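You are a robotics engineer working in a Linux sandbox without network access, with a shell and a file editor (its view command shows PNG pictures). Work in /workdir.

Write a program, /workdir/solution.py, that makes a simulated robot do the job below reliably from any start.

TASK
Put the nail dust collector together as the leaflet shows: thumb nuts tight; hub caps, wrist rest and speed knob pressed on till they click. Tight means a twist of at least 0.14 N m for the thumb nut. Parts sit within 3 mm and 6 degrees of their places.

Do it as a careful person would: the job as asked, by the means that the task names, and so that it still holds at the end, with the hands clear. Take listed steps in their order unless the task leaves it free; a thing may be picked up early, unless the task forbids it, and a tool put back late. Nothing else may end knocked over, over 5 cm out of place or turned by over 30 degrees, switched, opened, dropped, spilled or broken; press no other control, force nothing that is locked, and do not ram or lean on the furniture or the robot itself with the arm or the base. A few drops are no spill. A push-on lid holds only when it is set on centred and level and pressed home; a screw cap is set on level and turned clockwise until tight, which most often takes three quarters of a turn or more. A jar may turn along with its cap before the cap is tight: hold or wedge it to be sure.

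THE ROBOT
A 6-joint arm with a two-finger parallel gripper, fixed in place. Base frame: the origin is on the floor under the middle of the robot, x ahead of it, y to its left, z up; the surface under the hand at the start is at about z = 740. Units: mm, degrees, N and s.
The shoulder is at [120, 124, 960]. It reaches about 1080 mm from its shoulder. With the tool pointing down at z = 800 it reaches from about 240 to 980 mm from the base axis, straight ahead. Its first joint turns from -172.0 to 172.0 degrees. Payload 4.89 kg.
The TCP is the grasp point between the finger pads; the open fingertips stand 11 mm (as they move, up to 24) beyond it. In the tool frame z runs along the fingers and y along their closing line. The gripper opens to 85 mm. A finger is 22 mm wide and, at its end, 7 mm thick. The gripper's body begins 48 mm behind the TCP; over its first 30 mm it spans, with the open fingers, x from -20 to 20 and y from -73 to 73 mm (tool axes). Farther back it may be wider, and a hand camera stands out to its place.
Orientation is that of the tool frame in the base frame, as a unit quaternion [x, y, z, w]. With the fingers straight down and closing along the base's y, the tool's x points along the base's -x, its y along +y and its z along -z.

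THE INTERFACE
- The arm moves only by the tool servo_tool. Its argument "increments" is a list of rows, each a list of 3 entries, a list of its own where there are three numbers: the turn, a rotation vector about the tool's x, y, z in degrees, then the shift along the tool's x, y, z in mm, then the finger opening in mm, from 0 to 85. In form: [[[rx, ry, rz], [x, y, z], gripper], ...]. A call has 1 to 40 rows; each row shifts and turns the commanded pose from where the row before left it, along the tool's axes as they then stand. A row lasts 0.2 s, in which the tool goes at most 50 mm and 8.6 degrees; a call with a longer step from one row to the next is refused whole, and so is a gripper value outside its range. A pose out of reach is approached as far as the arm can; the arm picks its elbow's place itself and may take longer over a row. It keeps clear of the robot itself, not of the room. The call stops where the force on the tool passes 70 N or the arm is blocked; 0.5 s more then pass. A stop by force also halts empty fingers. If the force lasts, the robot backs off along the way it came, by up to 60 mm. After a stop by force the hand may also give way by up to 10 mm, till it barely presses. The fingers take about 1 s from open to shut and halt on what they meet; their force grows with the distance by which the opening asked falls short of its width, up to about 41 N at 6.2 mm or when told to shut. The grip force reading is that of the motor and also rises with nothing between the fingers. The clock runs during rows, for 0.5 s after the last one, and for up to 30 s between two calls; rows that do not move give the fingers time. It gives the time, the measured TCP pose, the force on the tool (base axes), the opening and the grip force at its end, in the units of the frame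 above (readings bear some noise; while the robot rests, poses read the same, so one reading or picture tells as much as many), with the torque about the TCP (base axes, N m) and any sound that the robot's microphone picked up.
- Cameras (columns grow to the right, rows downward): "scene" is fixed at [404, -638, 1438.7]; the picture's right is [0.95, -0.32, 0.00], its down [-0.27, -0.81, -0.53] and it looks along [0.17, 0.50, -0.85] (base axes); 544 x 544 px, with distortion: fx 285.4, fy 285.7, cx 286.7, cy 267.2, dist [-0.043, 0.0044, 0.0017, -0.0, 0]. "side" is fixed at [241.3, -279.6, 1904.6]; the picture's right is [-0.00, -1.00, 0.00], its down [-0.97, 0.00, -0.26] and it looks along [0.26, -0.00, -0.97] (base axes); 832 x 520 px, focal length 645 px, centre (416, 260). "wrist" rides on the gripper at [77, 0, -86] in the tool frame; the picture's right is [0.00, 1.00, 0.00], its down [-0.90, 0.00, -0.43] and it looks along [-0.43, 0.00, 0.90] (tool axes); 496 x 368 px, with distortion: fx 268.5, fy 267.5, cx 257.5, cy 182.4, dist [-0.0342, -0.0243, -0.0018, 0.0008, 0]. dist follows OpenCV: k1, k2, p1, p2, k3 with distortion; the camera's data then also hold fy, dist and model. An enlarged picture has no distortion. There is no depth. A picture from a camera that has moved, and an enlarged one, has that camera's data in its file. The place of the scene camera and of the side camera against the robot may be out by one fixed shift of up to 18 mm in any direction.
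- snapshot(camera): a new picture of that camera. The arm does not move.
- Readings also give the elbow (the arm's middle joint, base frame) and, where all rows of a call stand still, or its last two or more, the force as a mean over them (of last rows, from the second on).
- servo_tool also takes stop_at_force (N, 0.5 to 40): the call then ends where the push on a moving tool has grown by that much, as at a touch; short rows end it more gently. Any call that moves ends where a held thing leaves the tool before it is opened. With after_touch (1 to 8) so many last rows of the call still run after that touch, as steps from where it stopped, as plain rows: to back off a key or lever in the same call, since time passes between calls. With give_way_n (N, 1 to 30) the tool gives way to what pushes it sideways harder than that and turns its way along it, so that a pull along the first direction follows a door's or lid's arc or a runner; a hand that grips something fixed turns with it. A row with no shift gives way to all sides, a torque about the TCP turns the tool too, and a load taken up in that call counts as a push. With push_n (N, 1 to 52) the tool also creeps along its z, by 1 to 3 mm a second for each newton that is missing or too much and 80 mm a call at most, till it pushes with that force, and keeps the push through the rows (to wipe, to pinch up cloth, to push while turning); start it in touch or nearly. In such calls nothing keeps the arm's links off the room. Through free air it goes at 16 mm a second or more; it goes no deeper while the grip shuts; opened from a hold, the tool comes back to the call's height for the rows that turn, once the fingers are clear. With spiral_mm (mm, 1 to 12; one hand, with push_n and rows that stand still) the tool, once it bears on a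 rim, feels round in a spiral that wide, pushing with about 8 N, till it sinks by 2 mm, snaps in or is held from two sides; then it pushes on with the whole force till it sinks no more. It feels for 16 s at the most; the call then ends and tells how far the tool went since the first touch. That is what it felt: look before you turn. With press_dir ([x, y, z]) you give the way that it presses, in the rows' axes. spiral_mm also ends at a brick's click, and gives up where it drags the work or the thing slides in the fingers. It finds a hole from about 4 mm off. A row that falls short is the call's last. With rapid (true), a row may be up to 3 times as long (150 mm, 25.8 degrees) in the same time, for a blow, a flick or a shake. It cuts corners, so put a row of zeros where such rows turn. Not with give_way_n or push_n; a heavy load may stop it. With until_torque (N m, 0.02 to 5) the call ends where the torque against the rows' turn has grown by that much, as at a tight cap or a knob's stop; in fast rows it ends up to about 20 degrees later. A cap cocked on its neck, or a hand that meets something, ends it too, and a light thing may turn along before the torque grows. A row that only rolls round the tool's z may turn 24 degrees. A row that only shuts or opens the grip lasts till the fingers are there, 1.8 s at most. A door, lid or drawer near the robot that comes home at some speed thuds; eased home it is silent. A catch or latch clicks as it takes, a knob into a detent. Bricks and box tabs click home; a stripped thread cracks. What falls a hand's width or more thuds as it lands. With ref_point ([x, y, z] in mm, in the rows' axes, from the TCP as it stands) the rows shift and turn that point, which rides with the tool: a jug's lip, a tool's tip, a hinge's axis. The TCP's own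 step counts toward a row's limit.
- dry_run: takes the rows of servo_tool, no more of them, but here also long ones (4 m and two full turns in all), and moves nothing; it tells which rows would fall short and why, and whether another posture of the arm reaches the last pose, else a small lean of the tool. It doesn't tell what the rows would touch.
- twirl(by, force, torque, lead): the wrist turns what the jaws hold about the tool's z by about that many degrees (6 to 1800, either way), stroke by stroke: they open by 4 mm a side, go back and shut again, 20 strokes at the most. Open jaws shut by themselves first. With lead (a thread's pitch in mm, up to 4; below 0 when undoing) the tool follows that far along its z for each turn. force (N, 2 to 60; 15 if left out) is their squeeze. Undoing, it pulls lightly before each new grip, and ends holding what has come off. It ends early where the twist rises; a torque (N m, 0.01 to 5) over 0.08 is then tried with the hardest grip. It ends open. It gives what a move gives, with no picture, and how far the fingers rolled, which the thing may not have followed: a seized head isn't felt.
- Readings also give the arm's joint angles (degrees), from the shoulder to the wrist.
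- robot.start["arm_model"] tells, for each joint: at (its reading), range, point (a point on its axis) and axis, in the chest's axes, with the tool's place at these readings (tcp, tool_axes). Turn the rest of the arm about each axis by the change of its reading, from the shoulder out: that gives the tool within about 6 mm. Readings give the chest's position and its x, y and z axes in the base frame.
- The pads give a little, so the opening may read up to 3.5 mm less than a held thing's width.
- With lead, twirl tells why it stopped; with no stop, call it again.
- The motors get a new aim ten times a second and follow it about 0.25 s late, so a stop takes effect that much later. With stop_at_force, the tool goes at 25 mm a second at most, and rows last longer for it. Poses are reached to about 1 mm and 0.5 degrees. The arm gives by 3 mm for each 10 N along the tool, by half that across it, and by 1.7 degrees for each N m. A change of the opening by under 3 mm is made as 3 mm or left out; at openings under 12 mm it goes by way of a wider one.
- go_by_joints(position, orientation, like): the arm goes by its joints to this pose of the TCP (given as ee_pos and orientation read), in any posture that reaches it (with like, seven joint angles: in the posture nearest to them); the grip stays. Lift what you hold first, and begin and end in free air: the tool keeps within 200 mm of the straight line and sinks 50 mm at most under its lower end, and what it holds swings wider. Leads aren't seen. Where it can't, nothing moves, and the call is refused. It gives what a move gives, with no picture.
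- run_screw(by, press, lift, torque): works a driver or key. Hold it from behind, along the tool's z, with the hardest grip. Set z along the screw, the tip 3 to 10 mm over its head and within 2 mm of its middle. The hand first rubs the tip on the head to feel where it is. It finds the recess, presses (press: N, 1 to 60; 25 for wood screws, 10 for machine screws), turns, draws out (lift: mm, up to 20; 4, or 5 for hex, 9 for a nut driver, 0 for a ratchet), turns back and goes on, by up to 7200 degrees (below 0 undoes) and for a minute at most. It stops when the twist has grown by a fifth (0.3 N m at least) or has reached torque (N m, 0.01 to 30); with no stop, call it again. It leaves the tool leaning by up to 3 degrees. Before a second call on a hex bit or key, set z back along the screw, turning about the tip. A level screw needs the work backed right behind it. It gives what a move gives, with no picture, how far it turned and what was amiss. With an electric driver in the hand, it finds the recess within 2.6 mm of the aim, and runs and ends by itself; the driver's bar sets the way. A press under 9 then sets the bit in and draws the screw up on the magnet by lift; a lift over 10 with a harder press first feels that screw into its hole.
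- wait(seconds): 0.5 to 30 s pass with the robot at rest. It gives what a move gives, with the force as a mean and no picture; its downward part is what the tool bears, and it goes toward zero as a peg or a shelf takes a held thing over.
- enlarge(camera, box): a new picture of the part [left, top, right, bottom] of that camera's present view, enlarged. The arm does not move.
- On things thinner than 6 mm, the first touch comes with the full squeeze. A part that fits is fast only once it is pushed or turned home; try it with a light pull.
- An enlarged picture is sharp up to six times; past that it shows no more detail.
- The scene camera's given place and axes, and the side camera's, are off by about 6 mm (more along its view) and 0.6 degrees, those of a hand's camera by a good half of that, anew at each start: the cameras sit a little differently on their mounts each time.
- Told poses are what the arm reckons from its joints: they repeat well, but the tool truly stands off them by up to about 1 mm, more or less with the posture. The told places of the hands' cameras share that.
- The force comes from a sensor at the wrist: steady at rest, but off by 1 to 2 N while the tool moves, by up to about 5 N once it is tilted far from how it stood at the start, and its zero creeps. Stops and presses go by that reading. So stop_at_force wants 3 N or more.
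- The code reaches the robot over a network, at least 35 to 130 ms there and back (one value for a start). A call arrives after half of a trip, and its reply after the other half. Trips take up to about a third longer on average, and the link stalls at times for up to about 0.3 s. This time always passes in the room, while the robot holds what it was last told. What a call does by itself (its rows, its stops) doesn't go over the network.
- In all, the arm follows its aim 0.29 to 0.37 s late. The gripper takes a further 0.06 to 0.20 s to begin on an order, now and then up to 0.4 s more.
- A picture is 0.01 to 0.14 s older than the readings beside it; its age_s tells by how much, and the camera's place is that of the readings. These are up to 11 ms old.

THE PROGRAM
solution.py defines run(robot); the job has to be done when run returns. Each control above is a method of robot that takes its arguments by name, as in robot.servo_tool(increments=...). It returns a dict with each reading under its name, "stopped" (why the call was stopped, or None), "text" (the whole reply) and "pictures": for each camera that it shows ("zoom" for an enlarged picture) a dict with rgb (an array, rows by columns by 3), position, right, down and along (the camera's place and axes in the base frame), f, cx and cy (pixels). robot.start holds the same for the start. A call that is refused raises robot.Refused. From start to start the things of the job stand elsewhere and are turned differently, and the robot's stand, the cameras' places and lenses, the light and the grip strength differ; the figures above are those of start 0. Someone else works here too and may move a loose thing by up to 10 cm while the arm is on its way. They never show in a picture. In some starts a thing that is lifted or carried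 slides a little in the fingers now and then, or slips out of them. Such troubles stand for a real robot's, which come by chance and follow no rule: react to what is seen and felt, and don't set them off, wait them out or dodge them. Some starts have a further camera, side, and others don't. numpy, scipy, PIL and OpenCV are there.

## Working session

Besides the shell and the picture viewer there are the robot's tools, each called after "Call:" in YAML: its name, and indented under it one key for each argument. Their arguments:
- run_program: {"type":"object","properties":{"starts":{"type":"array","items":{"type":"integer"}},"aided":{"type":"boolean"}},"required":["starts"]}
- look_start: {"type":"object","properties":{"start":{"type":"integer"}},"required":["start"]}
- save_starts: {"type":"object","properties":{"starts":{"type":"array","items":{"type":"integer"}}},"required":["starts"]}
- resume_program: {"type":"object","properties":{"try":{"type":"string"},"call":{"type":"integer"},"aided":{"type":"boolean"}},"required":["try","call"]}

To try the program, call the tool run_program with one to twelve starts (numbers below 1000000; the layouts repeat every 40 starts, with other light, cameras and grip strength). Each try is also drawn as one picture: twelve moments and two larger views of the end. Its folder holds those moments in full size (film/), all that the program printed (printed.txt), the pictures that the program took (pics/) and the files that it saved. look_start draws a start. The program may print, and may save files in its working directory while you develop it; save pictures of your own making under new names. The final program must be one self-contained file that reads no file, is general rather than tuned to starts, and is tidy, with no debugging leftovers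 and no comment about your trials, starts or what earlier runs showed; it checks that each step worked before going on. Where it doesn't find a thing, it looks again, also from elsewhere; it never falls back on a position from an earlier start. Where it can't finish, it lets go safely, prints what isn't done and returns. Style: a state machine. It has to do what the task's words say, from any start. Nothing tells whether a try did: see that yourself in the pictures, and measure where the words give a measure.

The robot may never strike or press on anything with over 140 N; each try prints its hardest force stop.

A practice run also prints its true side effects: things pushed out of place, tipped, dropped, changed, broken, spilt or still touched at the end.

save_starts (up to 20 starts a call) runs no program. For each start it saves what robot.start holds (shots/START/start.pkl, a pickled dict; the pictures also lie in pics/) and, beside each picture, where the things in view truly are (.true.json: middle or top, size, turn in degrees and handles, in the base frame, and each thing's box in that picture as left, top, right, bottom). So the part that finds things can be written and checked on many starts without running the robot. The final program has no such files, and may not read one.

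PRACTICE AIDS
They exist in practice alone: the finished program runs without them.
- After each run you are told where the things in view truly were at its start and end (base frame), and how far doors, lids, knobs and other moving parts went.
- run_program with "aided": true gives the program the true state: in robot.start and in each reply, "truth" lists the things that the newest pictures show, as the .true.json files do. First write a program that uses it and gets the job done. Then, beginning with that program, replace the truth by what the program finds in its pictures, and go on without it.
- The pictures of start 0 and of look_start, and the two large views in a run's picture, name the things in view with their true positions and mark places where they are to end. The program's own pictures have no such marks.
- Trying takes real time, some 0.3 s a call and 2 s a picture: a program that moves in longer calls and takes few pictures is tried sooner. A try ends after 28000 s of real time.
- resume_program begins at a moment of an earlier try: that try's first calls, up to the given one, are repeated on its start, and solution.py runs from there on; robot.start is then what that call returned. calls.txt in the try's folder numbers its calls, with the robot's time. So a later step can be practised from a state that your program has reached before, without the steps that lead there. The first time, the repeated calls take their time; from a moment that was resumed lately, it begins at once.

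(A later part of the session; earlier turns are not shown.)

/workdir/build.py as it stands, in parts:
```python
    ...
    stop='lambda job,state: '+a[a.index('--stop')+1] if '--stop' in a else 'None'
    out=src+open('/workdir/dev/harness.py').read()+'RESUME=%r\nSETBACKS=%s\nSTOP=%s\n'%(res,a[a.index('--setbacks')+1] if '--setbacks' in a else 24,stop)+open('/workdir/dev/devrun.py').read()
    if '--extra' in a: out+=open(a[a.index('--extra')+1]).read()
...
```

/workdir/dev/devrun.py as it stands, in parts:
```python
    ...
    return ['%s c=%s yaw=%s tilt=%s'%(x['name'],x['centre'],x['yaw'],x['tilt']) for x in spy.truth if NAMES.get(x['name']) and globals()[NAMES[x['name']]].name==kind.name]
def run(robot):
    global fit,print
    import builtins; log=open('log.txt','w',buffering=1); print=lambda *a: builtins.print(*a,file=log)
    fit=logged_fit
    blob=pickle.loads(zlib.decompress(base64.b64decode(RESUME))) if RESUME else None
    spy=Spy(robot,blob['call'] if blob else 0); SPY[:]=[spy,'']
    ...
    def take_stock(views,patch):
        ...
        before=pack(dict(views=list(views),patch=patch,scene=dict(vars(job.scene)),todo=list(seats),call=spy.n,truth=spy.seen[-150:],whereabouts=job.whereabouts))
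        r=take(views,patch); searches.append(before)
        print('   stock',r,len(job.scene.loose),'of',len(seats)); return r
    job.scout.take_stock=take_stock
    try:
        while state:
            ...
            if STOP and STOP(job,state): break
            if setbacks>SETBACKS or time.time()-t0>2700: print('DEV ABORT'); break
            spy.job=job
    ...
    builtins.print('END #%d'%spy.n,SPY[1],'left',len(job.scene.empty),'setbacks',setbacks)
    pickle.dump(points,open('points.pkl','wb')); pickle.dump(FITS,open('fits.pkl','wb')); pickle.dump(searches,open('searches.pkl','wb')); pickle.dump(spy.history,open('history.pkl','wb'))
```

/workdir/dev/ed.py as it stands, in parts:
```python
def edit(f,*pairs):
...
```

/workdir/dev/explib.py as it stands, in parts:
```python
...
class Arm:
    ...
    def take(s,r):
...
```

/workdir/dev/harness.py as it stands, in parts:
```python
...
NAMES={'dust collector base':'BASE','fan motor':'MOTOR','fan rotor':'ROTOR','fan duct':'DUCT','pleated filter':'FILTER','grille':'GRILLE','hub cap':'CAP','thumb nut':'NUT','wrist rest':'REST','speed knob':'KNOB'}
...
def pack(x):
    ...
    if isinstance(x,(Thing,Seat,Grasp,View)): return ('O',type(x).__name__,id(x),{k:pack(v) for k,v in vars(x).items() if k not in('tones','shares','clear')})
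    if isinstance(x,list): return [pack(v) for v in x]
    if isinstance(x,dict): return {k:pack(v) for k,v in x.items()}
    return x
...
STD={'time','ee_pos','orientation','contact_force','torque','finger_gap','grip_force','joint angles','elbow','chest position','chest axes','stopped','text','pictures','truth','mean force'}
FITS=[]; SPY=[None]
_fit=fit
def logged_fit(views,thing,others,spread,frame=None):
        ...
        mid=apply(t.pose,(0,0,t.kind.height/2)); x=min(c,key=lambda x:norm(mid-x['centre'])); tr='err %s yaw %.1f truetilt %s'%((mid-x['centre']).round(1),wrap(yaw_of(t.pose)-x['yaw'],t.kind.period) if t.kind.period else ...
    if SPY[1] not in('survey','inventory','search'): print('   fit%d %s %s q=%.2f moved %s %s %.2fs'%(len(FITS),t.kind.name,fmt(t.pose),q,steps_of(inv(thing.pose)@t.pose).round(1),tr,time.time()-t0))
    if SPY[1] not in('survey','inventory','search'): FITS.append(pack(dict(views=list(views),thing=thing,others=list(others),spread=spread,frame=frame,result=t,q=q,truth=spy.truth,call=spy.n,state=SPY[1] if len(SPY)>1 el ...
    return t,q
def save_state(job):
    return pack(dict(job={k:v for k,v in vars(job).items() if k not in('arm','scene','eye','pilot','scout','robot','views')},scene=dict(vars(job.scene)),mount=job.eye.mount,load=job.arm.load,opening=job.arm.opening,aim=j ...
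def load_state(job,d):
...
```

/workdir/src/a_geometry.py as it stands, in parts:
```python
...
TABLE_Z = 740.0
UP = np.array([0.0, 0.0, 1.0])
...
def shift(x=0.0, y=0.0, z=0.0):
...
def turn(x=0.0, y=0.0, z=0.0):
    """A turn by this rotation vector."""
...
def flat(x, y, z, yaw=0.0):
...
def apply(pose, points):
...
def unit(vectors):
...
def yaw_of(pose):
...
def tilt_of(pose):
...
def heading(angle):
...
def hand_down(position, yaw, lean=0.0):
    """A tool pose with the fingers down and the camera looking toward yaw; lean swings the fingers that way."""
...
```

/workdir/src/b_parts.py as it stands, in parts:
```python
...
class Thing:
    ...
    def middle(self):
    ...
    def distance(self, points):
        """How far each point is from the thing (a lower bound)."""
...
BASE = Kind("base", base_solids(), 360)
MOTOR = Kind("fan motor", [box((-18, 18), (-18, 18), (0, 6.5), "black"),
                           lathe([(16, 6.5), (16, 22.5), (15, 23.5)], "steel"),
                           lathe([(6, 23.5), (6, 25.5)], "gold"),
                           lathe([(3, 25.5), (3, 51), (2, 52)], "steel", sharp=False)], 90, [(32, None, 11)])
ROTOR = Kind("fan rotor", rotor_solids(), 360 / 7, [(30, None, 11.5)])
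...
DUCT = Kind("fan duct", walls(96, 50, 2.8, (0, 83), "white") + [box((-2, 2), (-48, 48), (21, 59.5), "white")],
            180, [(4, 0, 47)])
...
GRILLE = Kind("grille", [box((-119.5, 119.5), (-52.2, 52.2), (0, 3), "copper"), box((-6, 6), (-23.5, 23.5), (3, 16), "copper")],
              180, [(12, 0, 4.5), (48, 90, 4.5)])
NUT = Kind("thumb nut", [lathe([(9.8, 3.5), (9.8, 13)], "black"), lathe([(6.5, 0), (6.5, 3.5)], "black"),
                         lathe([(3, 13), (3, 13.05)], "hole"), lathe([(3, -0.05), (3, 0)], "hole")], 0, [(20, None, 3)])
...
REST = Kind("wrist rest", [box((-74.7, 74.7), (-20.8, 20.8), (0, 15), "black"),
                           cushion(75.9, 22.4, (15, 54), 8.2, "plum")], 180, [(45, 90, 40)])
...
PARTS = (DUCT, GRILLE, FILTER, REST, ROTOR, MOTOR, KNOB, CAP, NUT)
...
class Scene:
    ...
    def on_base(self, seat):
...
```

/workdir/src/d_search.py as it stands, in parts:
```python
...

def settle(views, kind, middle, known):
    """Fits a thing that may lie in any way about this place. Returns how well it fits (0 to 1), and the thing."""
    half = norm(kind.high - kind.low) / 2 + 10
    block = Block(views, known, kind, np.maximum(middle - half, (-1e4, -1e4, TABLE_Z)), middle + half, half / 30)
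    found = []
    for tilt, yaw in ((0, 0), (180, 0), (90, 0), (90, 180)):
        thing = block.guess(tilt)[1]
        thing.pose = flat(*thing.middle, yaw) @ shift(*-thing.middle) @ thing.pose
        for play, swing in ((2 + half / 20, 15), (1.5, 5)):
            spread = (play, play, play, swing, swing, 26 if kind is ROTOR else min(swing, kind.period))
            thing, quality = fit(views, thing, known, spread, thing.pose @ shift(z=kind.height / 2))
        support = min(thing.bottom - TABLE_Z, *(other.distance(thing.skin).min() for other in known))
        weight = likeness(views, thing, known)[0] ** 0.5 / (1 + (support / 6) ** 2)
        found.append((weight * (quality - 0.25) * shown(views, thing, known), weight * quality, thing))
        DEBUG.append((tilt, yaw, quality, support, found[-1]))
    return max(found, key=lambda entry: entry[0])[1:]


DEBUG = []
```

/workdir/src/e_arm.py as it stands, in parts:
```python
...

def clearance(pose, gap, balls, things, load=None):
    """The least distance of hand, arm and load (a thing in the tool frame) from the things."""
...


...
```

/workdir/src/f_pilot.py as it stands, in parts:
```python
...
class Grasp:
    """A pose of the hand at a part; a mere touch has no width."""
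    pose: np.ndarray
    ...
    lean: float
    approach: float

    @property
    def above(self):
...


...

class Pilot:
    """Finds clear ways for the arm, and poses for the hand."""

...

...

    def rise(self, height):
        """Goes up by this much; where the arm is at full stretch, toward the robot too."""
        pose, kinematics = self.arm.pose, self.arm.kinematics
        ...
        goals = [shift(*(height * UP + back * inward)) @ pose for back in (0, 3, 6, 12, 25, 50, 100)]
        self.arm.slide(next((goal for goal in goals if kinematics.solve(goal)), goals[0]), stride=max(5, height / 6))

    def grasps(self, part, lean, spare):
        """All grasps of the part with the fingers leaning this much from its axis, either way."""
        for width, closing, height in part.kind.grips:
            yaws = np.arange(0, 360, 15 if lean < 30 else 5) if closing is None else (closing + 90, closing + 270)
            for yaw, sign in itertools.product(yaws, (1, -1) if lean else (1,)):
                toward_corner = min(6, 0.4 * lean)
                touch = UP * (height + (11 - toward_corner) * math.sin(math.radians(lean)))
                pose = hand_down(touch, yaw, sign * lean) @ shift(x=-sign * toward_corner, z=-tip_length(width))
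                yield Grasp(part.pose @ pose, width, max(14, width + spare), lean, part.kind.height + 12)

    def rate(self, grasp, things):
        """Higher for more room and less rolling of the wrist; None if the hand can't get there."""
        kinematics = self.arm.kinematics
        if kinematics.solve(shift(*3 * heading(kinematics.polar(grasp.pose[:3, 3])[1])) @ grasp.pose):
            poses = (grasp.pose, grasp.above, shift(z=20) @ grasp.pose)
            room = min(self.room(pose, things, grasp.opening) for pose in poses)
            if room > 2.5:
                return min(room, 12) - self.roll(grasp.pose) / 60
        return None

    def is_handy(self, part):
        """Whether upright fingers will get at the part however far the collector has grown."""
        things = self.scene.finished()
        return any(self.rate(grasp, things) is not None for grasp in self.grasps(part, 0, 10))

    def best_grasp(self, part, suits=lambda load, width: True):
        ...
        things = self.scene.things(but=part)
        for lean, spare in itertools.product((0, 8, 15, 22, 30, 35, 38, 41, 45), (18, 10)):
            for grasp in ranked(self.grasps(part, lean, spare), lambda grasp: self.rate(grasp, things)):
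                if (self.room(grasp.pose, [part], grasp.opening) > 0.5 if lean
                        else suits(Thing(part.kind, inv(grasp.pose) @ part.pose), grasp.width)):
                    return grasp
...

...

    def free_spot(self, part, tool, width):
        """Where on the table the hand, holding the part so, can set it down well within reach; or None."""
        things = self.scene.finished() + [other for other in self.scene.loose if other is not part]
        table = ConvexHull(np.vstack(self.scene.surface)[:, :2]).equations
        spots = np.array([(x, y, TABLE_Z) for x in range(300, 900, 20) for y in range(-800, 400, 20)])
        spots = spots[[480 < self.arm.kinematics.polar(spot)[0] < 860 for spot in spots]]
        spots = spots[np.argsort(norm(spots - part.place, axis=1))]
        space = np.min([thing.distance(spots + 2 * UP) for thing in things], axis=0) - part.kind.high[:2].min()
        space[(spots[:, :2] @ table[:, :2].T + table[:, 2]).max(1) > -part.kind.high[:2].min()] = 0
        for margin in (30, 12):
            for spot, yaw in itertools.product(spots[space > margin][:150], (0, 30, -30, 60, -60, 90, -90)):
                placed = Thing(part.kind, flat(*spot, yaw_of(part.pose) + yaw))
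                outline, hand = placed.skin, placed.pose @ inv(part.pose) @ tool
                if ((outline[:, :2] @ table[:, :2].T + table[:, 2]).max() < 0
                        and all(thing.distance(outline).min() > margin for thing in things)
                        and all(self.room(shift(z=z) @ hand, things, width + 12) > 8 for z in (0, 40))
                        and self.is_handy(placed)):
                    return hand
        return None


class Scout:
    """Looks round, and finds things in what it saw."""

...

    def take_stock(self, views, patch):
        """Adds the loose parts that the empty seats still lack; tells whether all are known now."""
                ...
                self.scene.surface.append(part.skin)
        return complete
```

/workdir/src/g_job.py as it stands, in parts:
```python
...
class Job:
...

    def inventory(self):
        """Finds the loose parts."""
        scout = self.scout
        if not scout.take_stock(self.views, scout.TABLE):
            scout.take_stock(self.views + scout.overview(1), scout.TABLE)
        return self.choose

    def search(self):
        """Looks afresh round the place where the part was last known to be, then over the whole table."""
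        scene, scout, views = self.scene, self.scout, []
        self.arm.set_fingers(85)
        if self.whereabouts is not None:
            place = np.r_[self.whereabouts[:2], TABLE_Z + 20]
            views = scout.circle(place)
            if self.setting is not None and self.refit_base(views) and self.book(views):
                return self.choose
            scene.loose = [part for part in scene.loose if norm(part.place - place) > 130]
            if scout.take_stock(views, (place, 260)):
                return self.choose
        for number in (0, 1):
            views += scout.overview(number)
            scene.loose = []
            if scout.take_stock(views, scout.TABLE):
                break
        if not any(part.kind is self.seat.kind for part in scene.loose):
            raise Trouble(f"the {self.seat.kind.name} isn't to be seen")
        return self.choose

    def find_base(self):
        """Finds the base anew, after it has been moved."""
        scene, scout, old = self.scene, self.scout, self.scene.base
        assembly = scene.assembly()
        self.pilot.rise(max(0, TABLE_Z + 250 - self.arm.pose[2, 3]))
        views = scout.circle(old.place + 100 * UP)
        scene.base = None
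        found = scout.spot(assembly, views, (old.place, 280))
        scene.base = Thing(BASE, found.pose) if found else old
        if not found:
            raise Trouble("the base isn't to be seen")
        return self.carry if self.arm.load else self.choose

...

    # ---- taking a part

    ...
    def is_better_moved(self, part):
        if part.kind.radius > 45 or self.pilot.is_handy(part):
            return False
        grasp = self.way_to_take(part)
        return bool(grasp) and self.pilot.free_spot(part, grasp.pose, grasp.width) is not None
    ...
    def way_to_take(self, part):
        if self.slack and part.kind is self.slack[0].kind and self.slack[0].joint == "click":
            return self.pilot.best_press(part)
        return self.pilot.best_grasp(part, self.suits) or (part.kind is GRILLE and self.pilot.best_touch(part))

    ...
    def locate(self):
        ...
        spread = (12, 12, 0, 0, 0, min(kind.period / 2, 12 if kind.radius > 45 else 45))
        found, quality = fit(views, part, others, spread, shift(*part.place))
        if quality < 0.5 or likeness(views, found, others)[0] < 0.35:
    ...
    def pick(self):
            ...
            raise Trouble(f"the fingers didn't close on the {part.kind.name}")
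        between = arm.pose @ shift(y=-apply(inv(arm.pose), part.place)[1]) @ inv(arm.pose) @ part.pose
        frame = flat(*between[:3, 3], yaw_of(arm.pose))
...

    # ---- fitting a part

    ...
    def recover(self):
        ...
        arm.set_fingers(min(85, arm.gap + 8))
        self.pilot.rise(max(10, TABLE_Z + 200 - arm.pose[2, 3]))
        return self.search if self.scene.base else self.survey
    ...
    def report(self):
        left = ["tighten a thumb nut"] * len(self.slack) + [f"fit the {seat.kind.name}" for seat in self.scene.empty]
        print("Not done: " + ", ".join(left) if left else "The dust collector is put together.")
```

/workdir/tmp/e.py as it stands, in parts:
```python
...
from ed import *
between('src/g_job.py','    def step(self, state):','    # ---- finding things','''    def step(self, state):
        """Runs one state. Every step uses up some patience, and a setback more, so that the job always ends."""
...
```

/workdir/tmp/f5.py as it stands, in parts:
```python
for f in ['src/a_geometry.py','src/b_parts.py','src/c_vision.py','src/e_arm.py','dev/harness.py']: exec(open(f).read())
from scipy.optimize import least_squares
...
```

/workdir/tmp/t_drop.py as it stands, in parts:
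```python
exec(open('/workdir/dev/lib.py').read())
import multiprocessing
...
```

```bash
cd /workdir; python - <<'E'
import sys; sys.path.insert(0,'/workdir/dev')
from ed import *
between('src/d_search.py','def settle(','DEBUG = []','''def settle(views, kind, middle, known):
    """Fits a thing that may lie in any way about this place; None if there is none."""
    half = norm(kind.high - kind.low) / 2 + 10
    block = Block(views, known, kind, np.maximum(middle - half, (-1e4, -1e4, TABLE_Z)), middle + half, half / 30)
    best, most = None, 0
    for tilt, yaws in ((0, [0]), (180, [0]), (90, range(0, 360, 45))):
        guess = block.guess(tilt)[1]
        for yaw in yaws:
            thing = Thing(kind, flat(*guess.middle, yaw) @ shift(*-guess.middle) @ guess.pose)
            for play, swing in ((2 + half / 20, 20), (1.5, 5)):
                spread = (play, play, play, swing, swing, 26 if kind is ROTOR else min(swing, kind.period))
                thing, quality = fit(views, thing, known, spread, thing.pose @ shift(z=kind.height / 2))
            support = min(thing.bottom - TABLE_Z, *(other.distance(thing.skin).min() for other in known))
            weight = likeness(views, thing, known)[0] ** 0.5 / (1 + (support / 6) ** 2)
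            merit = weight * (quality - 0.25) * shown(views, thing, known)
            DEBUG.append((tilt, yaw, quality, support, (merit, weight), thing))
            if quality > 0.52 and weight > 0.5 and merit > most:
                best, most = thing, merit
    if best and best.is_upright:
        best.pose = flat(*best.middle[:2], TABLE_Z if best.is_on_table else best.place[2], yaw_of(best.pose))
    return best


''')
edit('src/e_arm.py',('''def clearance(''','''def lowest_of_hand(pose, gap):
    """The height of the hand's lowest point, with a margin under its bulky parts."""
    return min(apply(pose, hand_kind(gap).corners)[:, 2].min(),
               (apply(pose, HAND_BALLS[:, :3])[:, 2] - HAND_BALLS[:, 3]).min() - 8)


def clearance('''))
between('src/f_pilot.py','    def grasps(self','    def rate(self, grasp','''    def grasps(self, part, lean, spare):
        """All grasps of an upright part with the fingers leaning this much from its axis, either way."""
        for width, closing, height in part.kind.grips if lean < 50 else ():
            yaws = np.arange(0, 360, 15 if lean < 30 else 5) if closing is None else (closing + 90, closing + 270)
            for yaw, sign in itertools.product(yaws, (1, -1) if lean else (1,)):
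                toward_corner = min(6, 0.4 * lean)
                touch = UP * (height + (11 - toward_corner) * math.sin(math.radians(lean)))
                pose = hand_down(touch, yaw, sign * lean) @ shift(x=-sign * toward_corner, z=-tip_length(width))
                yield Grasp(part.pose @ pose, width, max(14, width + spare), lean, part.kind.height + 12)

    def odd_grasps(self, part, lean, spare):
        """The same for a part that is tipped. Fingers that come from across its axis may also take it by its ends."""
        kind = part.kind
        holds = [(width, closing, height + 4, 0) for width, closing, height in kind.grips]
        holds += [(kind.height, None, kind.height / 2, 90)] if lean == 90 and kind not in (MOTOR, DUCT) else []
        for (width, closing, height, roll), sign in itertools.product(holds, (1, -1)):
            for yaw in range(0, 360, 15) if closing is None else (closing + 90, closing + 270):
                aim = part.pose @ hand_down(UP * height, yaw, sign * lean) @ turn(z=roll)
                for depth, aside in itertools.product((6, 2), (0, 6, -6)) if tilt_of(aim) > 132 else ():
                    pose = aim @ shift(x=aside, z=depth - tip_length(width))
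                    if lowest_of_hand(pose, width) > TABLE_Z + 2:
                        yield Grasp(pose, width, max(14, width + spare), lean, min(kind.radius, 30) + kind.height + 12,
                                    0.5 * abs(aside) - depth + 10 * norm(aim[2, 1]) + roll / 20)

''')
edit('src/f_pilot.py',
('''    """A pose of the hand at a part; a mere touch has no width."""''','''    """A pose of the hand at a part; a mere touch has no width. flaw tells how much worse it holds than others."""'''),
("    approach: float\n","    approach: float\n    flaw: float = 0.0\n"),
("return min(room, 12) - self.roll(grasp.pose) / 60\n","return min(room, 12) - self.roll(grasp.pose) / 60 - grasp.flaw\n"),
('''        for lean, spare in itertools.product((0, 8, 15, 22, 30, 35, 38, 41, 45), (18, 10)):
            for grasp in ranked(self.grasps(part, lean, spare), lambda grasp: self.rate(grasp, things)):
                if (self.room(grasp.pose, [part], grasp.opening) > 0.5 if lean
''','''        grasps = self.grasps if part.is_upright else self.odd_grasps
        leans = (0, 8, 15, 22, 30, 35, 38, 41, 45) if part.is_upright else range(0, 181, 15)
        for lean, spare in itertools.product(leans, (18, 10)):
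            for grasp in ranked(grasps(part, lean, spare), lambda grasp: self.rate(grasp, things)):
                if (self.room(grasp.pose, [part], grasp.opening) > 0.5 if lean or not part.is_upright
'''),
("part.kind.grips if lean < 50 else ():","part.kind.grips:"))
between('src/f_pilot.py','    def free_spot(self','class Scout','''    def free_spot(self, part, tool, width):
        """Where on the table the hand, holding the part so, can set it down well within reach; or None."""
        things = self.scene.finished() + [other for other in self.scene.loose if other is not part]
        table = ConvexHull(np.vstack(self.scene.surface)[:, :2]).equations
        spots = np.array([(x, y, TABLE_Z) for x in range(300, 900, 20) for y in range(-800, 400, 20)])
        spots = spots[[480 < self.arm.kinematics.polar(spot)[0] < 860 for spot in spots]]
        spots = spots[np.argsort(norm(spots - part.place, axis=1))]
        space = np.min([thing.distance(spots + 2 * UP) for thing in things], axis=0) - part.kind.high[:2].min()
        space[(spots[:, :2] @ table[:, :2].T + table[:, 2]).max(1) > -part.kind.high[:2].min()] = 0
        level = righting(part, tool, width)
        for margin in (50, 30, 12) if tilt_of(level @ part.pose) > 4 else (30, 12):
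            for spot, yaw in itertools.product(spots[space > margin][:150], (0, 30, -30, 60, -60, 90, -90, 135, -135, 180)):
                move = flat(*spot, yaw) @ level
                outline, hand = apply(move, part.skin), move @ tool
                if ((outline[:, :2] @ table[:, :2].T + table[:, 2]).max() < 0
                        and all(thing.distance(outline).min() > margin for thing in things)
                        and all(self.room(pose, things, width + 12) > 7 for pose in (hand, hand @ shift(z=-40)))
                        and self.is_handy(Thing(part.kind, flat(*spot, yaw_of(move @ part.pose))))):
                    return hand
        return None


''')
edit('src/f_pilot.py',('''class Pilot:''','''def righting(part, tool, width):
    """The motion that sets a held part over the origin, as nearly upright as the hand can lean."""
    axis = tool[:3, :3].T @ part.pose[:3, 2]
    side = unit(axis * (1, 1, 0) + (1e-3, 0, 0))
    lean = min(math.acos(np.clip(-axis[2], -1, 1)), math.radians(55 + 15 * min(0, side[0])))
    top = tool[:3, :3] @ (math.sin(lean) * side - math.cos(lean) * UP)
    motion = turn(*unit(np.cross(top, UP)) * math.degrees(math.acos(min(1, top[2])))) @ shift(*-part.middle)
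    return shift(z=-min(apply(motion, part.skin)[:, 2].min(), lowest_of_hand(motion @ tool, width) - 1)) @ motion


class Pilot:'''))
between('src/f_pilot.py','    def take_stock(','        return complete','''    def missing(self):
        """The kinds of which too few loose parts are known, once for each part."""
        scene = self.scene
        return [kind for kind in PARTS for _ in
                range(sum(seat.kind is kind for seat in scene.empty) - sum(part.kind is kind for part in scene.loose))]

    def take_stock(self, views, patch):
        """Adds the missing parts that stand on this patch of the table; returns them."""
        found = []
        for kind in self.missing():
            part = self.spot(kind, views, patch)
            if part:
                found.append(part)
                self.scene.loose.append(part)
                self.scene.surface.append(part.skin)
        return found

    def inspect(self, guess):
        """Looks at what may be a part from all sides, and adds it as it lies; tells whether it is one."""
        views = self.circle(guess.middle, [guess], (290 + guess.kind.radius / 2,))
        part = settle(views, guess.kind, guess.middle, self.scene.things())
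        self.scene.loose += [part] if part else []
        return bool(part)

    def find_fallen(self, views, patch):
        """Adds the missing parts that lie tipped over, or on top of other things."""
        low, high = np.subtract(patch[0][:2], patch[1]), np.add(patch[0][:2], patch[1])
        for kind in self.missing():
            block = Block(views, self.scene.things(), kind, (*low, TABLE_Z), (*high, TABLE_Z + 130 + kind.height),
                          np.clip(kind.radius / 20 + 3.5, 4, 7))
            for _ in range(3):
                score, guess = max((block.guess(tilt) for tilt in (0, 90, 180)), key=lambda pair: pair[0])
                if score < 0.3 or self.inspect(guess):
                    break
                block.rule_out(guess.middle)

    def recount(self, views, patch, trusted):
        """Finds the missing parts, and inspects all but those that stand as before; tells whether all are known."""
        for part in self.take_stock(views, patch):
            if not any(part.kind is old.kind and norm(part.place - old.place) < 8 for old in trusted):
                self.scene.loose.remove(part)
                self.inspect(part)
        self.find_fallen(views, patch)
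        return not self.missing()

    def find_base(self, views):
        """Finds the base anew, with all that is on it; tells whether it was found."""
        scene, old = self.scene, self.scene.base
        assembly, filled = scene.assembly(), scene.filled
        scene.base = None
        found = self.spot(assembly, views, (old.place, 280))
        scene.base = Thing(BASE, found.pose) if found else old
        return bool(found)
''')
edit('src/f_pilot.py',("        return bool(found)\n        return complete","        return bool(found)"),("assembly, filled = scene.assembly(), scene.filled\n        scene.base = None","assembly, scene.base = scene.assembly(), None"))
between('src/g_job.py','    def inventory(self)','    # ---- taking a part','''    def inventory(self):
        """Finds the loose parts."""
        scout = self.scout
        scout.take_stock(self.views, scout.TABLE)
        if scout.missing():
            scout.take_stock(self.views + scout.overview(1), scout.TABLE)
        return self.choose

    def search(self):
        """Looks afresh round the place where the part was last known to be, then over the whole table."""
        scene, scout, views = self.scene, self.scout, []
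        self.arm.set_fingers(85)
        scene.loose = [part for part in scene.loose if part is not self.part]
        trusted = list(scene.loose)
        if self.whereabouts is not None:
            place = np.r_[self.whereabouts[:2], TABLE_Z + 20 + self.part.kind.height]
            views = scout.circle(place)
            if not self.refit_base(views):
                scout.find_base(views)
            if self.setting is not None and self.book(views):
                return self.choose
            scene.loose = [part for part in trusted if norm(part.place - place) > 130 or not part.is_on_table]
            if scout.recount(views, (place, 260), trusted):
                return self.choose
        for number in (0, 1):
            views += scout.overview(number)
            trusted += scene.loose
            scene.loose = [part for part in scene.loose if not part.is_on_table]
            if scout.recount(views, scout.TABLE, trusted):
                break
        if not any(part.kind is self.seat.kind for part in scene.loose):
            raise Trouble(f"the {self.seat.kind.name} isn't to be seen")
        return self.choose

    def find_base(self):
        """Looks for the base, after it has been moved."""
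        self.patience -= 12
        self.pilot.rise(max(0, TABLE_Z + 250 - self.arm.pose[2, 3]))
        if not self.scout.find_base(self.scout.circle(self.scene.base.place + 100 * UP)):
            raise Trouble("the base isn't to be seen")
        return self.carry if self.arm.load else self.choose

    def refit_base(self, views, others=()):
        """Corrects the pose of the base; false if the views show that it isn't about where it was."""
        scene = self.scene
        others = [*scene.things(but=scene.base), *others]
        if shown(views, scene.base, others) < 60:
            return True
        for spread in ((3, 3, 0, 0, 0, 1.5), (12, 12, 0, 0, 0, 6)):
            base, quality = fit(views, scene.base, others, spread)
            if quality > 0.5:
                scene.base = base
                return True
        return False

''')
edit('src/g_job.py',
('''        if part.kind.radius > 45 or self.pilot.is_handy(part):
            return False
''','''        if part.is_on_table and (part.kind.radius > 45 or self.pilot.is_handy(part)):
            return False
'''),
("        return self.pilot.best_grasp(part, self.suits) or (part.kind is GRILLE and self.pilot.best_touch(part))",
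 "        return (self.pilot.best_grasp(part, self.suits)\n                or part.kind is GRILLE and part.is_on_table and self.pilot.best_touch(part))"),
("        if self.slack and part.kind is self.slack[0].kind and self.slack[0].joint == \"click\":\n",
 "        if part not in self.scene.loose and part.kind is not NUT:\n"),
("found, quality = fit(views, part, others, spread, shift(*part.place))","found, quality = fit(views, part, others, spread, shift(*part.middle))"),
)
between('src/g_job.py','        between = arm.pose @','    # ---- fitting a part','''        found = Thing(part.kind, arm.pose @ shift(y=-apply(inv(arm.pose), part.middle)[1]) @ inv(arm.pose) @ part.pose)
        if part.is_upright:
            found, quality = fit([self.eye.look([part], 6)], found, self.scene.things(but=part),
                                 (4, 1, 0, 0, 0, 6 if part.kind.period else 0), flat(*found.place, yaw_of(arm.pose)))
            if quality < 0.4:
                raise Trouble(f"the {part.kind.name} doesn't sit well in the fingers")
        self.scene.loose.remove(part)
        arm.load, self.tries = Thing(part.kind, inv(arm.pose) @ found.pose), 0
        if part.is_on_table or self.scene.base.distance(part.skin * (1, 1, 0) + UP * (TABLE_Z + 10)).min() > 5:
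            self.pilot.rise(20)
        elif self.pilot.rise(max(20, TABLE_Z + 125 - part.bottom), stop_at_force=15):
            arm.load = None
            raise Trouble(f"the {part.kind.name} is stuck")
        return self.carry if part.is_upright and not grasp.lean and part.kind is self.seat.kind else self.set_down

    def set_down(self):
        """Sets the part down where it can be taken afresh; one that can't be stood upright is let fall toward that."""
        arm = self.arm
        tool = self.pilot.free_spot(arm.held, arm.pose, self.grasp.width)
        if tool is None:
            raise Trouble(f"there is no room to set the {arm.load.kind.name} down")
        self.pilot.travel(shift(z=20) @ tool)
        arm.slide(shift(z=-2) @ tool, stride=2, stop_at_force=4)
        held, is_sure = arm.held, self.part.is_upright
        self.let_go(12)
        self.regrasps += 1
        self.patience -= 12 * (self.regrasps > 6)
        self.part, self.whereabouts = Thing(held.kind, flat(*held.place[:2], TABLE_Z, yaw_of(held.pose))), held.middle
        self.scene.loose.append(self.part)
        return self.choose if is_sure else self.search

    def let_go(self, spare):
        """Opens the fingers, by less where there is no room for them, and draws them back."""
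        arm, width = self.arm, self.grasp.width
        arm.load = None
        if self.pilot.room(arm.pose, self.scene.things(but=self.part), width + spare) < -2:
            spare = 5
        if arm.opening < width + spare:
            arm.set_fingers(max(14, width + spare))
        arm.slide(arm.pose @ shift(z=-self.grasp.approach), stride=8)

''')
edit('src/g_job.py',("TABLE_Z + 200 - arm.pose[2, 3]","TABLE_Z + 250 - arm.pose[2, 3]"),
('''        left = ["tighten a thumb nut"] * len(self.slack) + [f"fit the {seat.kind.name}" for seat in self.scene.empty]
''','''        left = ([f"make the {seat.kind.name} fast" for seat in self.slack]
                + [f"fit the {seat.kind.name}" for seat in self.scene.empty])
'''))
edit('src/f_pilot.py',('''    def rise(self, height):
        """Goes up by this much; where the arm is at full stretch, toward the robot too."""''','''    def rise(self, height, **options):
        """Goes up by this much; where the arm is at full stretch, toward the robot too. Returns why it stopped short."""'''),
('''        self.arm.slide(next((goal for goal in goals if kinematics.solve(goal)), goals[0]), stride=max(5, height / 6))''',
'''        goal = next((goal for goal in goals if kinematics.solve(goal)), goals[0])
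        return self.arm.slide(goal, stride=max(5, height / 6), **options)'''))
E
tail -5 src/d_search.py; tail -12 src/f_pilot.py; cat dev/ed.py
```

```text
        best.pose = flat(*best.middle[:2], TABLE_Z if best.is_on_table else best.place[2], yaw_of(best.pose))
    return best


DEBUG = []
                self.scene.loose.remove(part)
                self.inspect(part)
        self.find_fallen(views, patch)
        return not self.missing()

    def find_base(self, views):
        """Finds the base anew, with all that is on it; tells whether it was found."""
        scene, old = self.scene, self.scene.base
        assembly, scene.base = scene.assembly(), None
        found = self.spot(assembly, views, (old.place, 280))
        scene.base = Thing(BASE, found.pose) if found else old
        return bool(found)
def edit(f,*pairs):
    f='/workdir/'+f; s=open(f).read()
    for a,b in pairs:
        assert a in s,(f,a)
        s=s.replace(a,b)
    open(f,'w').write(s)
def between(f,a,b,new):
    f='/workdir/'+f; s=open(f).read(); i=s.index(a); j=s.index(b,i) if b else len(s)
    open(f,'w').write(s[:i]+new+s[j:])
```

```bash
cd /workdir; python - <<'E'
import sys; sys.path.insert(0,'/workdir/dev')
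from ed import *
edit('src/g_job.py',("TABLE_Z + 20 + self.part.kind.height]","TABLE_Z + 20 + max((kind.height for kind in scout.missing()), default=0)]"),
("        if not any(part.kind is self.seat.kind for part in scene.loose):\n            raise Trouble(f\"the {self.seat.kind.name} isn't to be seen\")",
 "        if scene.empty and not any(part.kind is self.seat.kind for part in scene.loose):\n            raise Trouble(f\"the {self.seat.kind.name} isn't to be seen\")"))
edit('dev/harness.py',("    if isinstance(x,list): return [pack(v) for v in x]\n","    if isinstance(x,(list,tuple)): return [pack(v) for v in x]\n"),
("if SPY[1] not in('survey','inventory','search'): print(","if SPY[1] not in QUIET: print("),
("if SPY[1] not in('survey','inventory','search'): FITS","if SPY[1] not in QUIET: FITS"),
("FITS=[]; SPY=[None]","FITS=[]; SPY=[None]; QUIET=('survey','inventory','search','find_base'); SETTLES=[]"))
open('/workdir/dev/harness.py','a').write('''
def nearest_truth(T,kind,p):
    c=[x for x in T if NAMES.get(x['name']) and globals()[NAMES[x['name']]] is kind]
    return min(c,key=lambda x:norm(np.subtract(x['centre'],p))) if c else None
_settle=settle
def logged_settle(views,kind,middle,known):
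    DEBUG.clear(); t0=time.time(); r=_settle(views,kind,middle,known); spy=SPY[0]
    T=[x for n,h in spy.history[-len(views):] for x in h] if views else []; x=nearest_truth(T,kind,middle)
    print('   settle%d %s n=%d at %s ->'%(len(SETTLES),kind.name,len(views),middle.round()),'tilt %.0f z %.0f'%(tilt_of(r.pose),r.bottom-TABLE_Z) if r else None,
          'true tilt %s err %s'%(x['tilt'],((r.middle if r else middle)-x['centre']).round(1)) if x else 'no truth',' '.join('%d:%.2f/%.2f'%(d[0],d[2],d[4][1]) for d in sorted(DEBUG,key=lambda d:-d[4][0])[:2]),'%.0fs'%(time.time()-t0))
    SETTLES.append(pack(dict(views=list(views),kind=kind,middle=middle,known=known,truth=x,result=r,call=spy.n)))
    return r
''')
edit('dev/devrun.py',("    global fit,print\n","    global fit,print,settle\n"),("    fit=logged_fit\n","    fit=logged_fit; settle=logged_settle\n"),
("""        r=take(views,patch); searches.append(before)
        print('   stock',r,len(job.scene.loose),'of',len(seats)); return r
    job.scout.take_stock=take_stock
""","""        r=take(views,patch); searches.append(before)
        print('   stock',len(job.scene.loose),'of',len(seats)); return r
    job.scout.take_stock=take_stock
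"""),
("pickle.dump(points,","pickle.dump(SETTLES,open('settles.pkl','wb')); pickle.dump(points,"),
("time.time()-t0>2700","time.time()-t0>REAL"),
("if k not in('arm'","if k not in('arm'") if False else ("def run(robot):","REAL=2700\ndef run(robot):"))
E
cat > tmp/chaos.py <<'E'

import random
C=dict(plan={},fails=0,order=[],rng=None)
def say(job,kind,note):
    print('CHAOS',note,kind.name)
def do_drop(job,mode):
    arm,seat,rng=job.arm,job.seat,C['rng']; kind=arm.load.kind
    target=job.pilot.best_setting(job.scene.on_base(seat).pose,arm.load,job.grasp.width,seat.hover); job.setting=inv(job.scene.base.pose)@target
    gap=max(14,job.grasp.width+8)
    if mode in('side','flip'):
        tool=job.pilot.free_spot(arm.held,arm.pose,job.grasp.width); p=(tool@arm.load.pose)[:3,3]; b=arm.kinematics.polar(p)[1]
        goals=[hand_down(p+UP*(kind.radius*(kind is not REST)+h),b+y,78) if kind is not REST else hand_down(p+UP*(h+30),b+y,0)@turn(x=78) for h in (35,60,90,130) for y in (0,30,-30,60,-60,90,-90,180)]
        goal=next(g for g in goals if job.pilot.room(g,job.scene.things(),gap,arm.load)>15); job.pilot.travel(goal)
        held=arm.held; arm.load=None; arm.set_fingers(gap+20); arm.slide(arm.pose@shift(z=-25)); arm.load=Thing(kind,inv(arm.pose)@held.pose); raise Slip('tumbled')
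    send=arm.send
    def cut(rows,**o):
        k=int(len(rows)*(rng.uniform(.2,.9) if mode=='carry' else rng.uniform(.72,.95))); rows=rows[:k]+[[r[0],r[1],gap] for r in rows[k:k+4]]; load=arm.load; arm.load=None; arm.opening=gap
        send(rows); arm.load=load
    arm.send=cut
    try: job.pilot.travel(job.tool_at(seat.hover))
    finally: del arm.send
    raise Slip('dropped')
_carry=Job.carry; _inv=Job.inventory; _recover=Job.recover; _grasp=Pilot.best_grasp; _pick=Job.pick; _book=Job.book; _search=Job.search
def inventory(s):
    r=_inv(s); S=s.scene.empty; C['rng']=rng=random.Random(int(abs(s.scene.base.place[0]*1000))); plan=PLAN(rng)
    C['order']=list(S); s.scene.empty=[S[i] for i,m in plan]; C['plan']={id(S[i]):m for i,m in plan}; print('PLAN',plan); s.patience=5000
    for kind in PARTS:
        n=sum(x.kind is kind for x in s.scene.empty)
        C.setdefault('idle',[]).extend([p for p in s.scene.loose if p.kind is kind][n:])
    s.scene.loose=[p for p in s.scene.loose if p not in C['idle']]
    things=s.scene.things; s.scene.things=lambda but=None:things(but)+C['idle']
    return r
def carry(s):
    mode=C['plan'].pop(id(s.seat),None)
    if not mode: return _carry(s)
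    say(s,s.arm.load.kind,mode)
    if mode=='base':
        rng=C['rng']; s.scene.base.pose=shift(*70*heading(rng.uniform(90,270)))@s.scene.base.pose@turn(z=rng.uniform(-15,15)); return _carry(s)
    do_drop(s,mode)
def best_grasp(s,part,suits=lambda *a:True):
    if s.scene.empty and C['plan'].get(id(s.scene.empty[0]))=='flip' and part.kind is s.scene.empty[0].kind and part.is_on_table:
        things=s.scene.things(but=part)
        for lean in (38,30):
            for g in ranked([g for g in s.grasps(part,lean,18) if g.pose[2,0]<0],lambda g:s.rate(g,things)): return g
    return _grasp(s,part,suits)
def pick(s):
    print('   grasp lean %d width %d open %d flaw %.1f hand lean %.0f'%(s.grasp.lean,s.grasp.width,s.grasp.opening,s.grasp.flaw,180-tilt_of(s.grasp.pose)))
    r=_pick(s)
    return s.carry if C['plan'].get(id(s.seat))=='flip' and s.arm.load.kind is s.seat.kind else r
def book(s,views):
    r=_book(s,views)
    if r: C['fails']=0; s.slack=[x for x in s.slack if x.kind is not NUT]
    return r
def search(s):
    C['fails']+=1
    if C['fails']>5:
        kind=s.seat.kind; print('CHAOS SKIP',kind.name); C['fails']=0; i=C['order'].index(s.seat); s.setting=s.whereabouts=None
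        gone=[C['order'][j] for j in {0:(0,2,4),1:(1,3,5),2:(2,4),3:(3,5),6:range(6,13),7:range(7,13),8:range(8,13)}.get(i,(i,))]
        s.scene.empty=[x for x in s.scene.empty if x not in gone]
        for k in PARTS:
            n=sum(x.kind is k for x in s.scene.empty); idle=sorted([p for p in s.scene.loose if p.kind is k],key=lambda p:not p.is_on_table)[n:]; C['idle']+=idle; s.scene.loose=[p for p in s.scene.loose if p not in idle]
        return s.choose
    return _search(s)
Job.inventory=inventory; Job.carry=carry; Job.pick=pick; Job.book=book; Job.search=search; Pilot.best_grasp=best_grasp; Job.RUN_DOWN=200
_save=save_state
def save_state(job):
    t=vars(job.scene).pop('things',None); r=_save(job)
    if t: job.scene.things=t
    return r
_pack=pack
def pack(x): return None if callable(x) else _pack(x)
E
cat tmp/chaos.py > tmp/x4.py; echo "PLAN=lambda rng:[(0,rng.choice(['side','late'])),(2,'late'),(4,'flip'),(13,'flip'),(14,rng.choice(['side','late']))]" >> tmp/x4.py
python build.py dev --extra tmp/x4.py --setbacks 40; python dev/mock.py 3 9 2>&1 | tail -5
```

```text
built 1963 lines
3 0 left 0 t=1058 cpu 28 (1.7, 'locate') ['grille lean 30 w12'] 
9 0 left 0 t=1059 cpu 18 (1.4, 'locate') ['grille lean 30 w12'] 
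```

Call:
run_program:
  starts: [2,4,8,10]
  aided: true

```text
start 2: the program ran to its end; ended at 834 s after 340 calls; force stops 0; side effects: dust cap0 is still touched; picture: runs/020_start2/film.png
truly, at the start (base frame, mm): dust collector base middle [655.0, -314.0, 794.0], turned -104.0 degrees; fan motor middle [441.0, -121.0, 766.0], turned -180.0 degrees; fan rotor middle [631.0, -554.0, 749.0], turned -18.0 degrees; fan motor middle [490.0, -332.0, 766.0], turned 111.0 degrees; fan rotor middle [495.0, -661.0, 749.0], turned -141.0 degrees; fan duct middle [727.0, -18.0, 781.0], turned -86.0 degrees; pleated filter middle [602.0, -45.0, 751.0], turned -90.0 degrees; grille middle [812.0, -607.0, 748.0], turned -104.0 degrees; hub cap middle [816.0, -368.0, 746.0], turned -56.0 degrees; hub cap middle [822.0, -326.0, 746.0], turned 149.0 degrees; thumb nut middle [817.0, -202.0, 746.0], turned -66.0 degrees; thumb nut middle [505.0, -189.0, 746.0], turned 0.0 degrees; thumb nut middle [819.0, -15.0, 746.0], turned -143.0 degrees; thumb nut middle [819.0, -445.0, 746.0], turned -24.0 degrees; wrist rest middle [507.0, -77.0, 767.0], turned -95.0 degrees; speed knob middle [454.0, -391.0, 748.0], turned 177.0 degrees
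truly, at the end (base frame, mm): dust collector base middle [656.0, -314.0, 794.0], turned -104.0 degrees; fan motor middle [719.0, -359.0, 778.0], turned 171.0 degrees; fan rotor middle [670.0, -365.0, 787.0], turned 0.0 degrees; fan motor middle [670.0, -365.0, 778.0], turned -14.0 degrees; fan rotor middle [693.0, -277.0, 761.0], turned 131.0 degrees; fan duct middle [727.0, -18.0, 781.0], turned -86.0 degrees; pleated filter middle [602.0, -45.0, 751.0], turned -90.0 degrees; grille middle [812.0, -607.0, 748.0], turned -104.0 degrees; hub cap middle [816.0, -368.0, 766.0], turned -56.0 degrees; hub cap middle [822.0, -326.0, 746.0], turned 149.0 degrees; thumb nut middle [817.0, -202.0, 746.0], turned -66.0 degrees; thumb nut middle [505.0, -189.0, 746.0], turned 0.0 degrees; thumb nut middle [819.0, -15.0, 746.0], turned -143.0 degrees; thumb nut middle [819.0, -445.0, 746.0], turned -24.0 degrees; wrist rest middle [507.0, -77.0, 767.0], turned -95.0 degrees; speed knob middle [454.0, -391.0, 748.0], turned 177.0 degrees
tion.py", line 1372, in step
    return state()
  File "solution.py", line 1929, in carry
    do_drop(s,mode)
    ~~~~~~~^^^^^^^^
  File "solution.py", line 1903, in do_drop
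    goal=next(g for g in goals if job.pilot.room(g,job.scene.things(),gap,arm.load)>15); job.pilot.travel(goal)
StopIteration

END #340 carry left 3 setbacks 7

start 4: the program ran to its end; ended at 1129 s after 488 calls; force stops 0; side effects: none; picture: runs/020_start4/film.png
truly, at the start (base frame, mm): dust collector base middle [604.0, -260.0, 794.0], turned -90.0 degrees; fan motor middle [377.0, -363.0, 766.0], turned 169.0 degrees; fan rotor middle [611.0, -499.0, 749.0], turned -59.0 degrees; fan motor middle [443.0, -324.0, 766.0], turned 17.0 degrees; fan rotor middle [504.0, -620.0, 749.0], turned -89.0 degrees; fan duct middle [736.0, 54.0, 781.0], turned 94.0 degrees; pleated filter middle [581.0, 49.0, 751.0], turned -64.0 degrees; grille middle [792.0, -627.0, 748.0], turned 83.0 degrees; hub cap middle [789.0, -400.0, 746.0], turned 117.0 degrees; hub cap middle [517.0, -464.0, 746.0], turned 4.0 degrees; thumb nut middle [746.0, -262.0, 746.0], turned -64.0 degrees; thumb nut middle [639.0, -87.0, 746.0], turned 71.0 degrees; thumb nut middle [767.0, -445.0, 746.0], turned 59.0 degrees; thumb nut middle [758.0, -350.0, 746.0], turned -13.0 degrees; wrist rest middle [402.0, -42.0, 767.0], turned -77.0 degrees; speed knob middle [452.0, -266.0, 748.0], turned 165.0 degrees
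truly, at the end (base frame, mm): dust collector base middle [604.0, -260.0, 794.0], turned -90.0 degrees; fan motor middle [377.0, -363.0, 766.0], turned 169.0 degrees; fan rotor middle [631.0, -306.0, 787.0], turned -51.0 degrees; fan motor middle [631.0, -306.0, 778.0], turned 90.0 degrees; fan rotor middle [504.0, -620.0, 749.0], turned -89.0 degrees; fan duct middle [736.0, 54.0, 781.0], turned 94.0 degrees; pleated filter middle [581.0, 49.0, 751.0], turned -64.0 degrees; grille middle [792.0, -627.0, 748.0], turned 83.0 degrees; hub cap middle [789.0, -400.0, 746.0], turned 117.0 degrees; hub cap middle [631.0, -306.0, 803.0], turned -152.0 degrees; thumb nut middle [746.0, -262.0, 746.0], turned -64.0 degrees; thumb nut middle [639.0, -87.0, 746.0], turned 71.0 degrees; thumb nut middle [767.0, -445.0, 746.0], turned 59.0 degrees; thumb nut middle [758.0, -350.0, 746.0], turned -13.0 degrees; wrist rest middle [383.0, -221.0, 767.0], turned -93.0 degrees; speed knob middle [436.0, -306.0, 748.0], turned 151.0 degrees
END #487 report left 0 setbacks 12

start 8: the program ran to its end; ended at 2587 s after 1050 calls; force stops 0; side effects: none; picture: runs/020_start8/film.png
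truly, at the start (base frame, mm): dust collector base middle [604.0, -410.0, 794.0], turned -90.0 degrees; fan motor middle [409.0, -218.0, 766.0], turned -39.0 degrees; fan rotor middle [545.0, -622.0, 749.0], turned 38.0 degrees; fan motor middle [409.0, -492.0, 766.0], turned 21.0 degrees; fan rotor middle [433.0, -770.0, 749.0], turned 99.0 degrees; fan duct middle [693.0, -145.0, 781.0], turned -88.0 degrees; pleated filter middle [562.0, -169.0, 751.0], turned -85.0 degrees; grille middle [696.0, -801.0, 748.0], turned 80.0 degrees; hub cap middle [442.0, -650.0, 746.0], turned -91.0 degrees; hub cap middle [451.0, -592.0, 746.0], turned 70.0 degrees; thumb nut middle [731.0, -345.0, 746.0], turned 159.0 degrees; thumb nut middle [780.0, -187.0, 746.0], turned 111.0 degrees; thumb nut middle [764.0, -412.0, 746.0], turned 52.0 degrees; thumb nut middle [652.0, -575.0, 746.0], turned 158.0 degrees; wrist rest middle [418.0, -52.0, 767.0], turned 72.0 degrees; speed knob middle [579.0, -841.0, 748.0], turned 170.0 degrees
truly, at the end (base frame, mm): dust collector base middle [604.0, -410.0, 794.0], turned -90.0 degrees; fan motor middle [614.0, -408.0, 778.0], turned 10.0 degrees; fan rotor middle [631.0, -456.0, 787.0], turned 51.0 degrees; fan motor middle [631.0, -456.0, 778.0], turned 0.0 degrees; fan rotor middle [653.0, -400.0, 765.0], turned -114.0 degrees; fan duct middle [693.0, -145.0, 781.0], turned -88.0 degrees; pleated filter middle [562.0, -169.0, 751.0], turned -85.0 degrees; grille middle [696.0, -801.0, 748.0], turned 80.0 degrees; hub cap middle [631.0, -456.0, 803.0], turned -60.0 degrees; hub cap middle [456.0, -563.0, 749.0], turned -92.0 degrees; thumb nut middle [731.0, -345.0, 746.0], turned 159.0 degrees; thumb nut middle [780.0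, -187.0, 746.0], turned 111.0 degrees; thumb nut middle [764.0, -412.0, 746.0], turned 52.0 degrees; thumb nut middle [652.0, -575.0, 746.0], turned 158.0 degrees; wrist rest middle [543.0, -385.0, 801.0], turned 90.0 degrees; speed knob middle [543.0, -498.0, 782.0], turned 31.0 degrees
END #1050 report left 0 setbacks 9

start 10: the program ran to its end; ended at 2283 s after 932 calls; force stops 0; side effects: none; picture: runs/020_start10/film.png
truly, at the start (base frame, mm): dust collector base middle [673.0, -466.0, 794.0], turned -86.0 degrees; fan motor middle [835.0, -404.0, 766.0], turned -97.0 degrees; fan rotor middle [454.0, -526.0, 749.0], turned 93.0 degrees; fan motor middle [465.0, -367.0, 766.0], turned 127.0 degrees; fan rotor middle [488.0, -635.0, 749.0], turned 84.0 degrees; fan duct middle [791.0, -90.0, 781.0], turned 8.0 degrees; pleated filter middle [609.0, -136.0, 751.0], turned -94.0 degrees; grille middle [691.0, -788.0, 748.0], turned -77.0 degrees; hub cap middle [569.0, -652.0, 746.0], turned 144.0 degrees; hub cap middle [515.0, -808.0, 746.0], turned 76.0 degrees; thumb nut middle [786.0, -196.0, 746.0], turned 147.0 degrees; thumb nut middle [549.0, -339.0, 746.0], turned -99.0 degrees; thumb nut middle [685.0, -270.0, 746.0], turned -59.0 degrees; thumb nut middle [795.0, -750.0, 746.0], turned -82.0 degrees; wrist rest middle [478.0, -214.0, 767.0], turned -78.0 degrees; speed knob middle [452.0, -732.0, 748.0], turned 102.0 degrees
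truly, at the end (base frame, mm): dust collector base middle [673.0, -466.0, 794.0], turned -86.0 degrees; fan motor middle [835.0, -404.0, 766.0], turned -97.0 degrees; fan rotor middle [454.0, -526.0, 749.0], turned 93.0 degrees; fan motor middle [440.0, -459.0, 756.0], turned -34.0 degrees; fan rotor middle [488.0, -635.0, 749.0], turned 84.0 degrees; fan duct middle [791.0, -90.0, 781.0], turned 8.0 degrees; pleated filter middle [609.0, -136.0, 751.0], turned -94.0 degrees; grille middle [691.0, -788.0, 748.0], turned -77.0 degrees; hub cap middle [569.0, -652.0, 746.0], turned 144.0 degrees; hub cap middle [515.0, -808.0, 746.0], turned 76.0 degrees; thumb nut middle [786.0, -196.0, 746.0], turned 147.0 degrees; thumb nut middle [549.0, -339.0, 746.0], turned -99.0 degrees; thumb nut middle [685.0, -270.0, 746.0], turned -59.0 degrees; thumb nut middle [795.0, -750.0, 746.0], turned -82.0 degrees; wrist rest middle [610.0, -445.0, 801.0], turned -86.0 degrees; speed knob middle [618.0, -558.0, 782.0], turned -29.0 degrees
END #932 report left 0 setbacks 13
```

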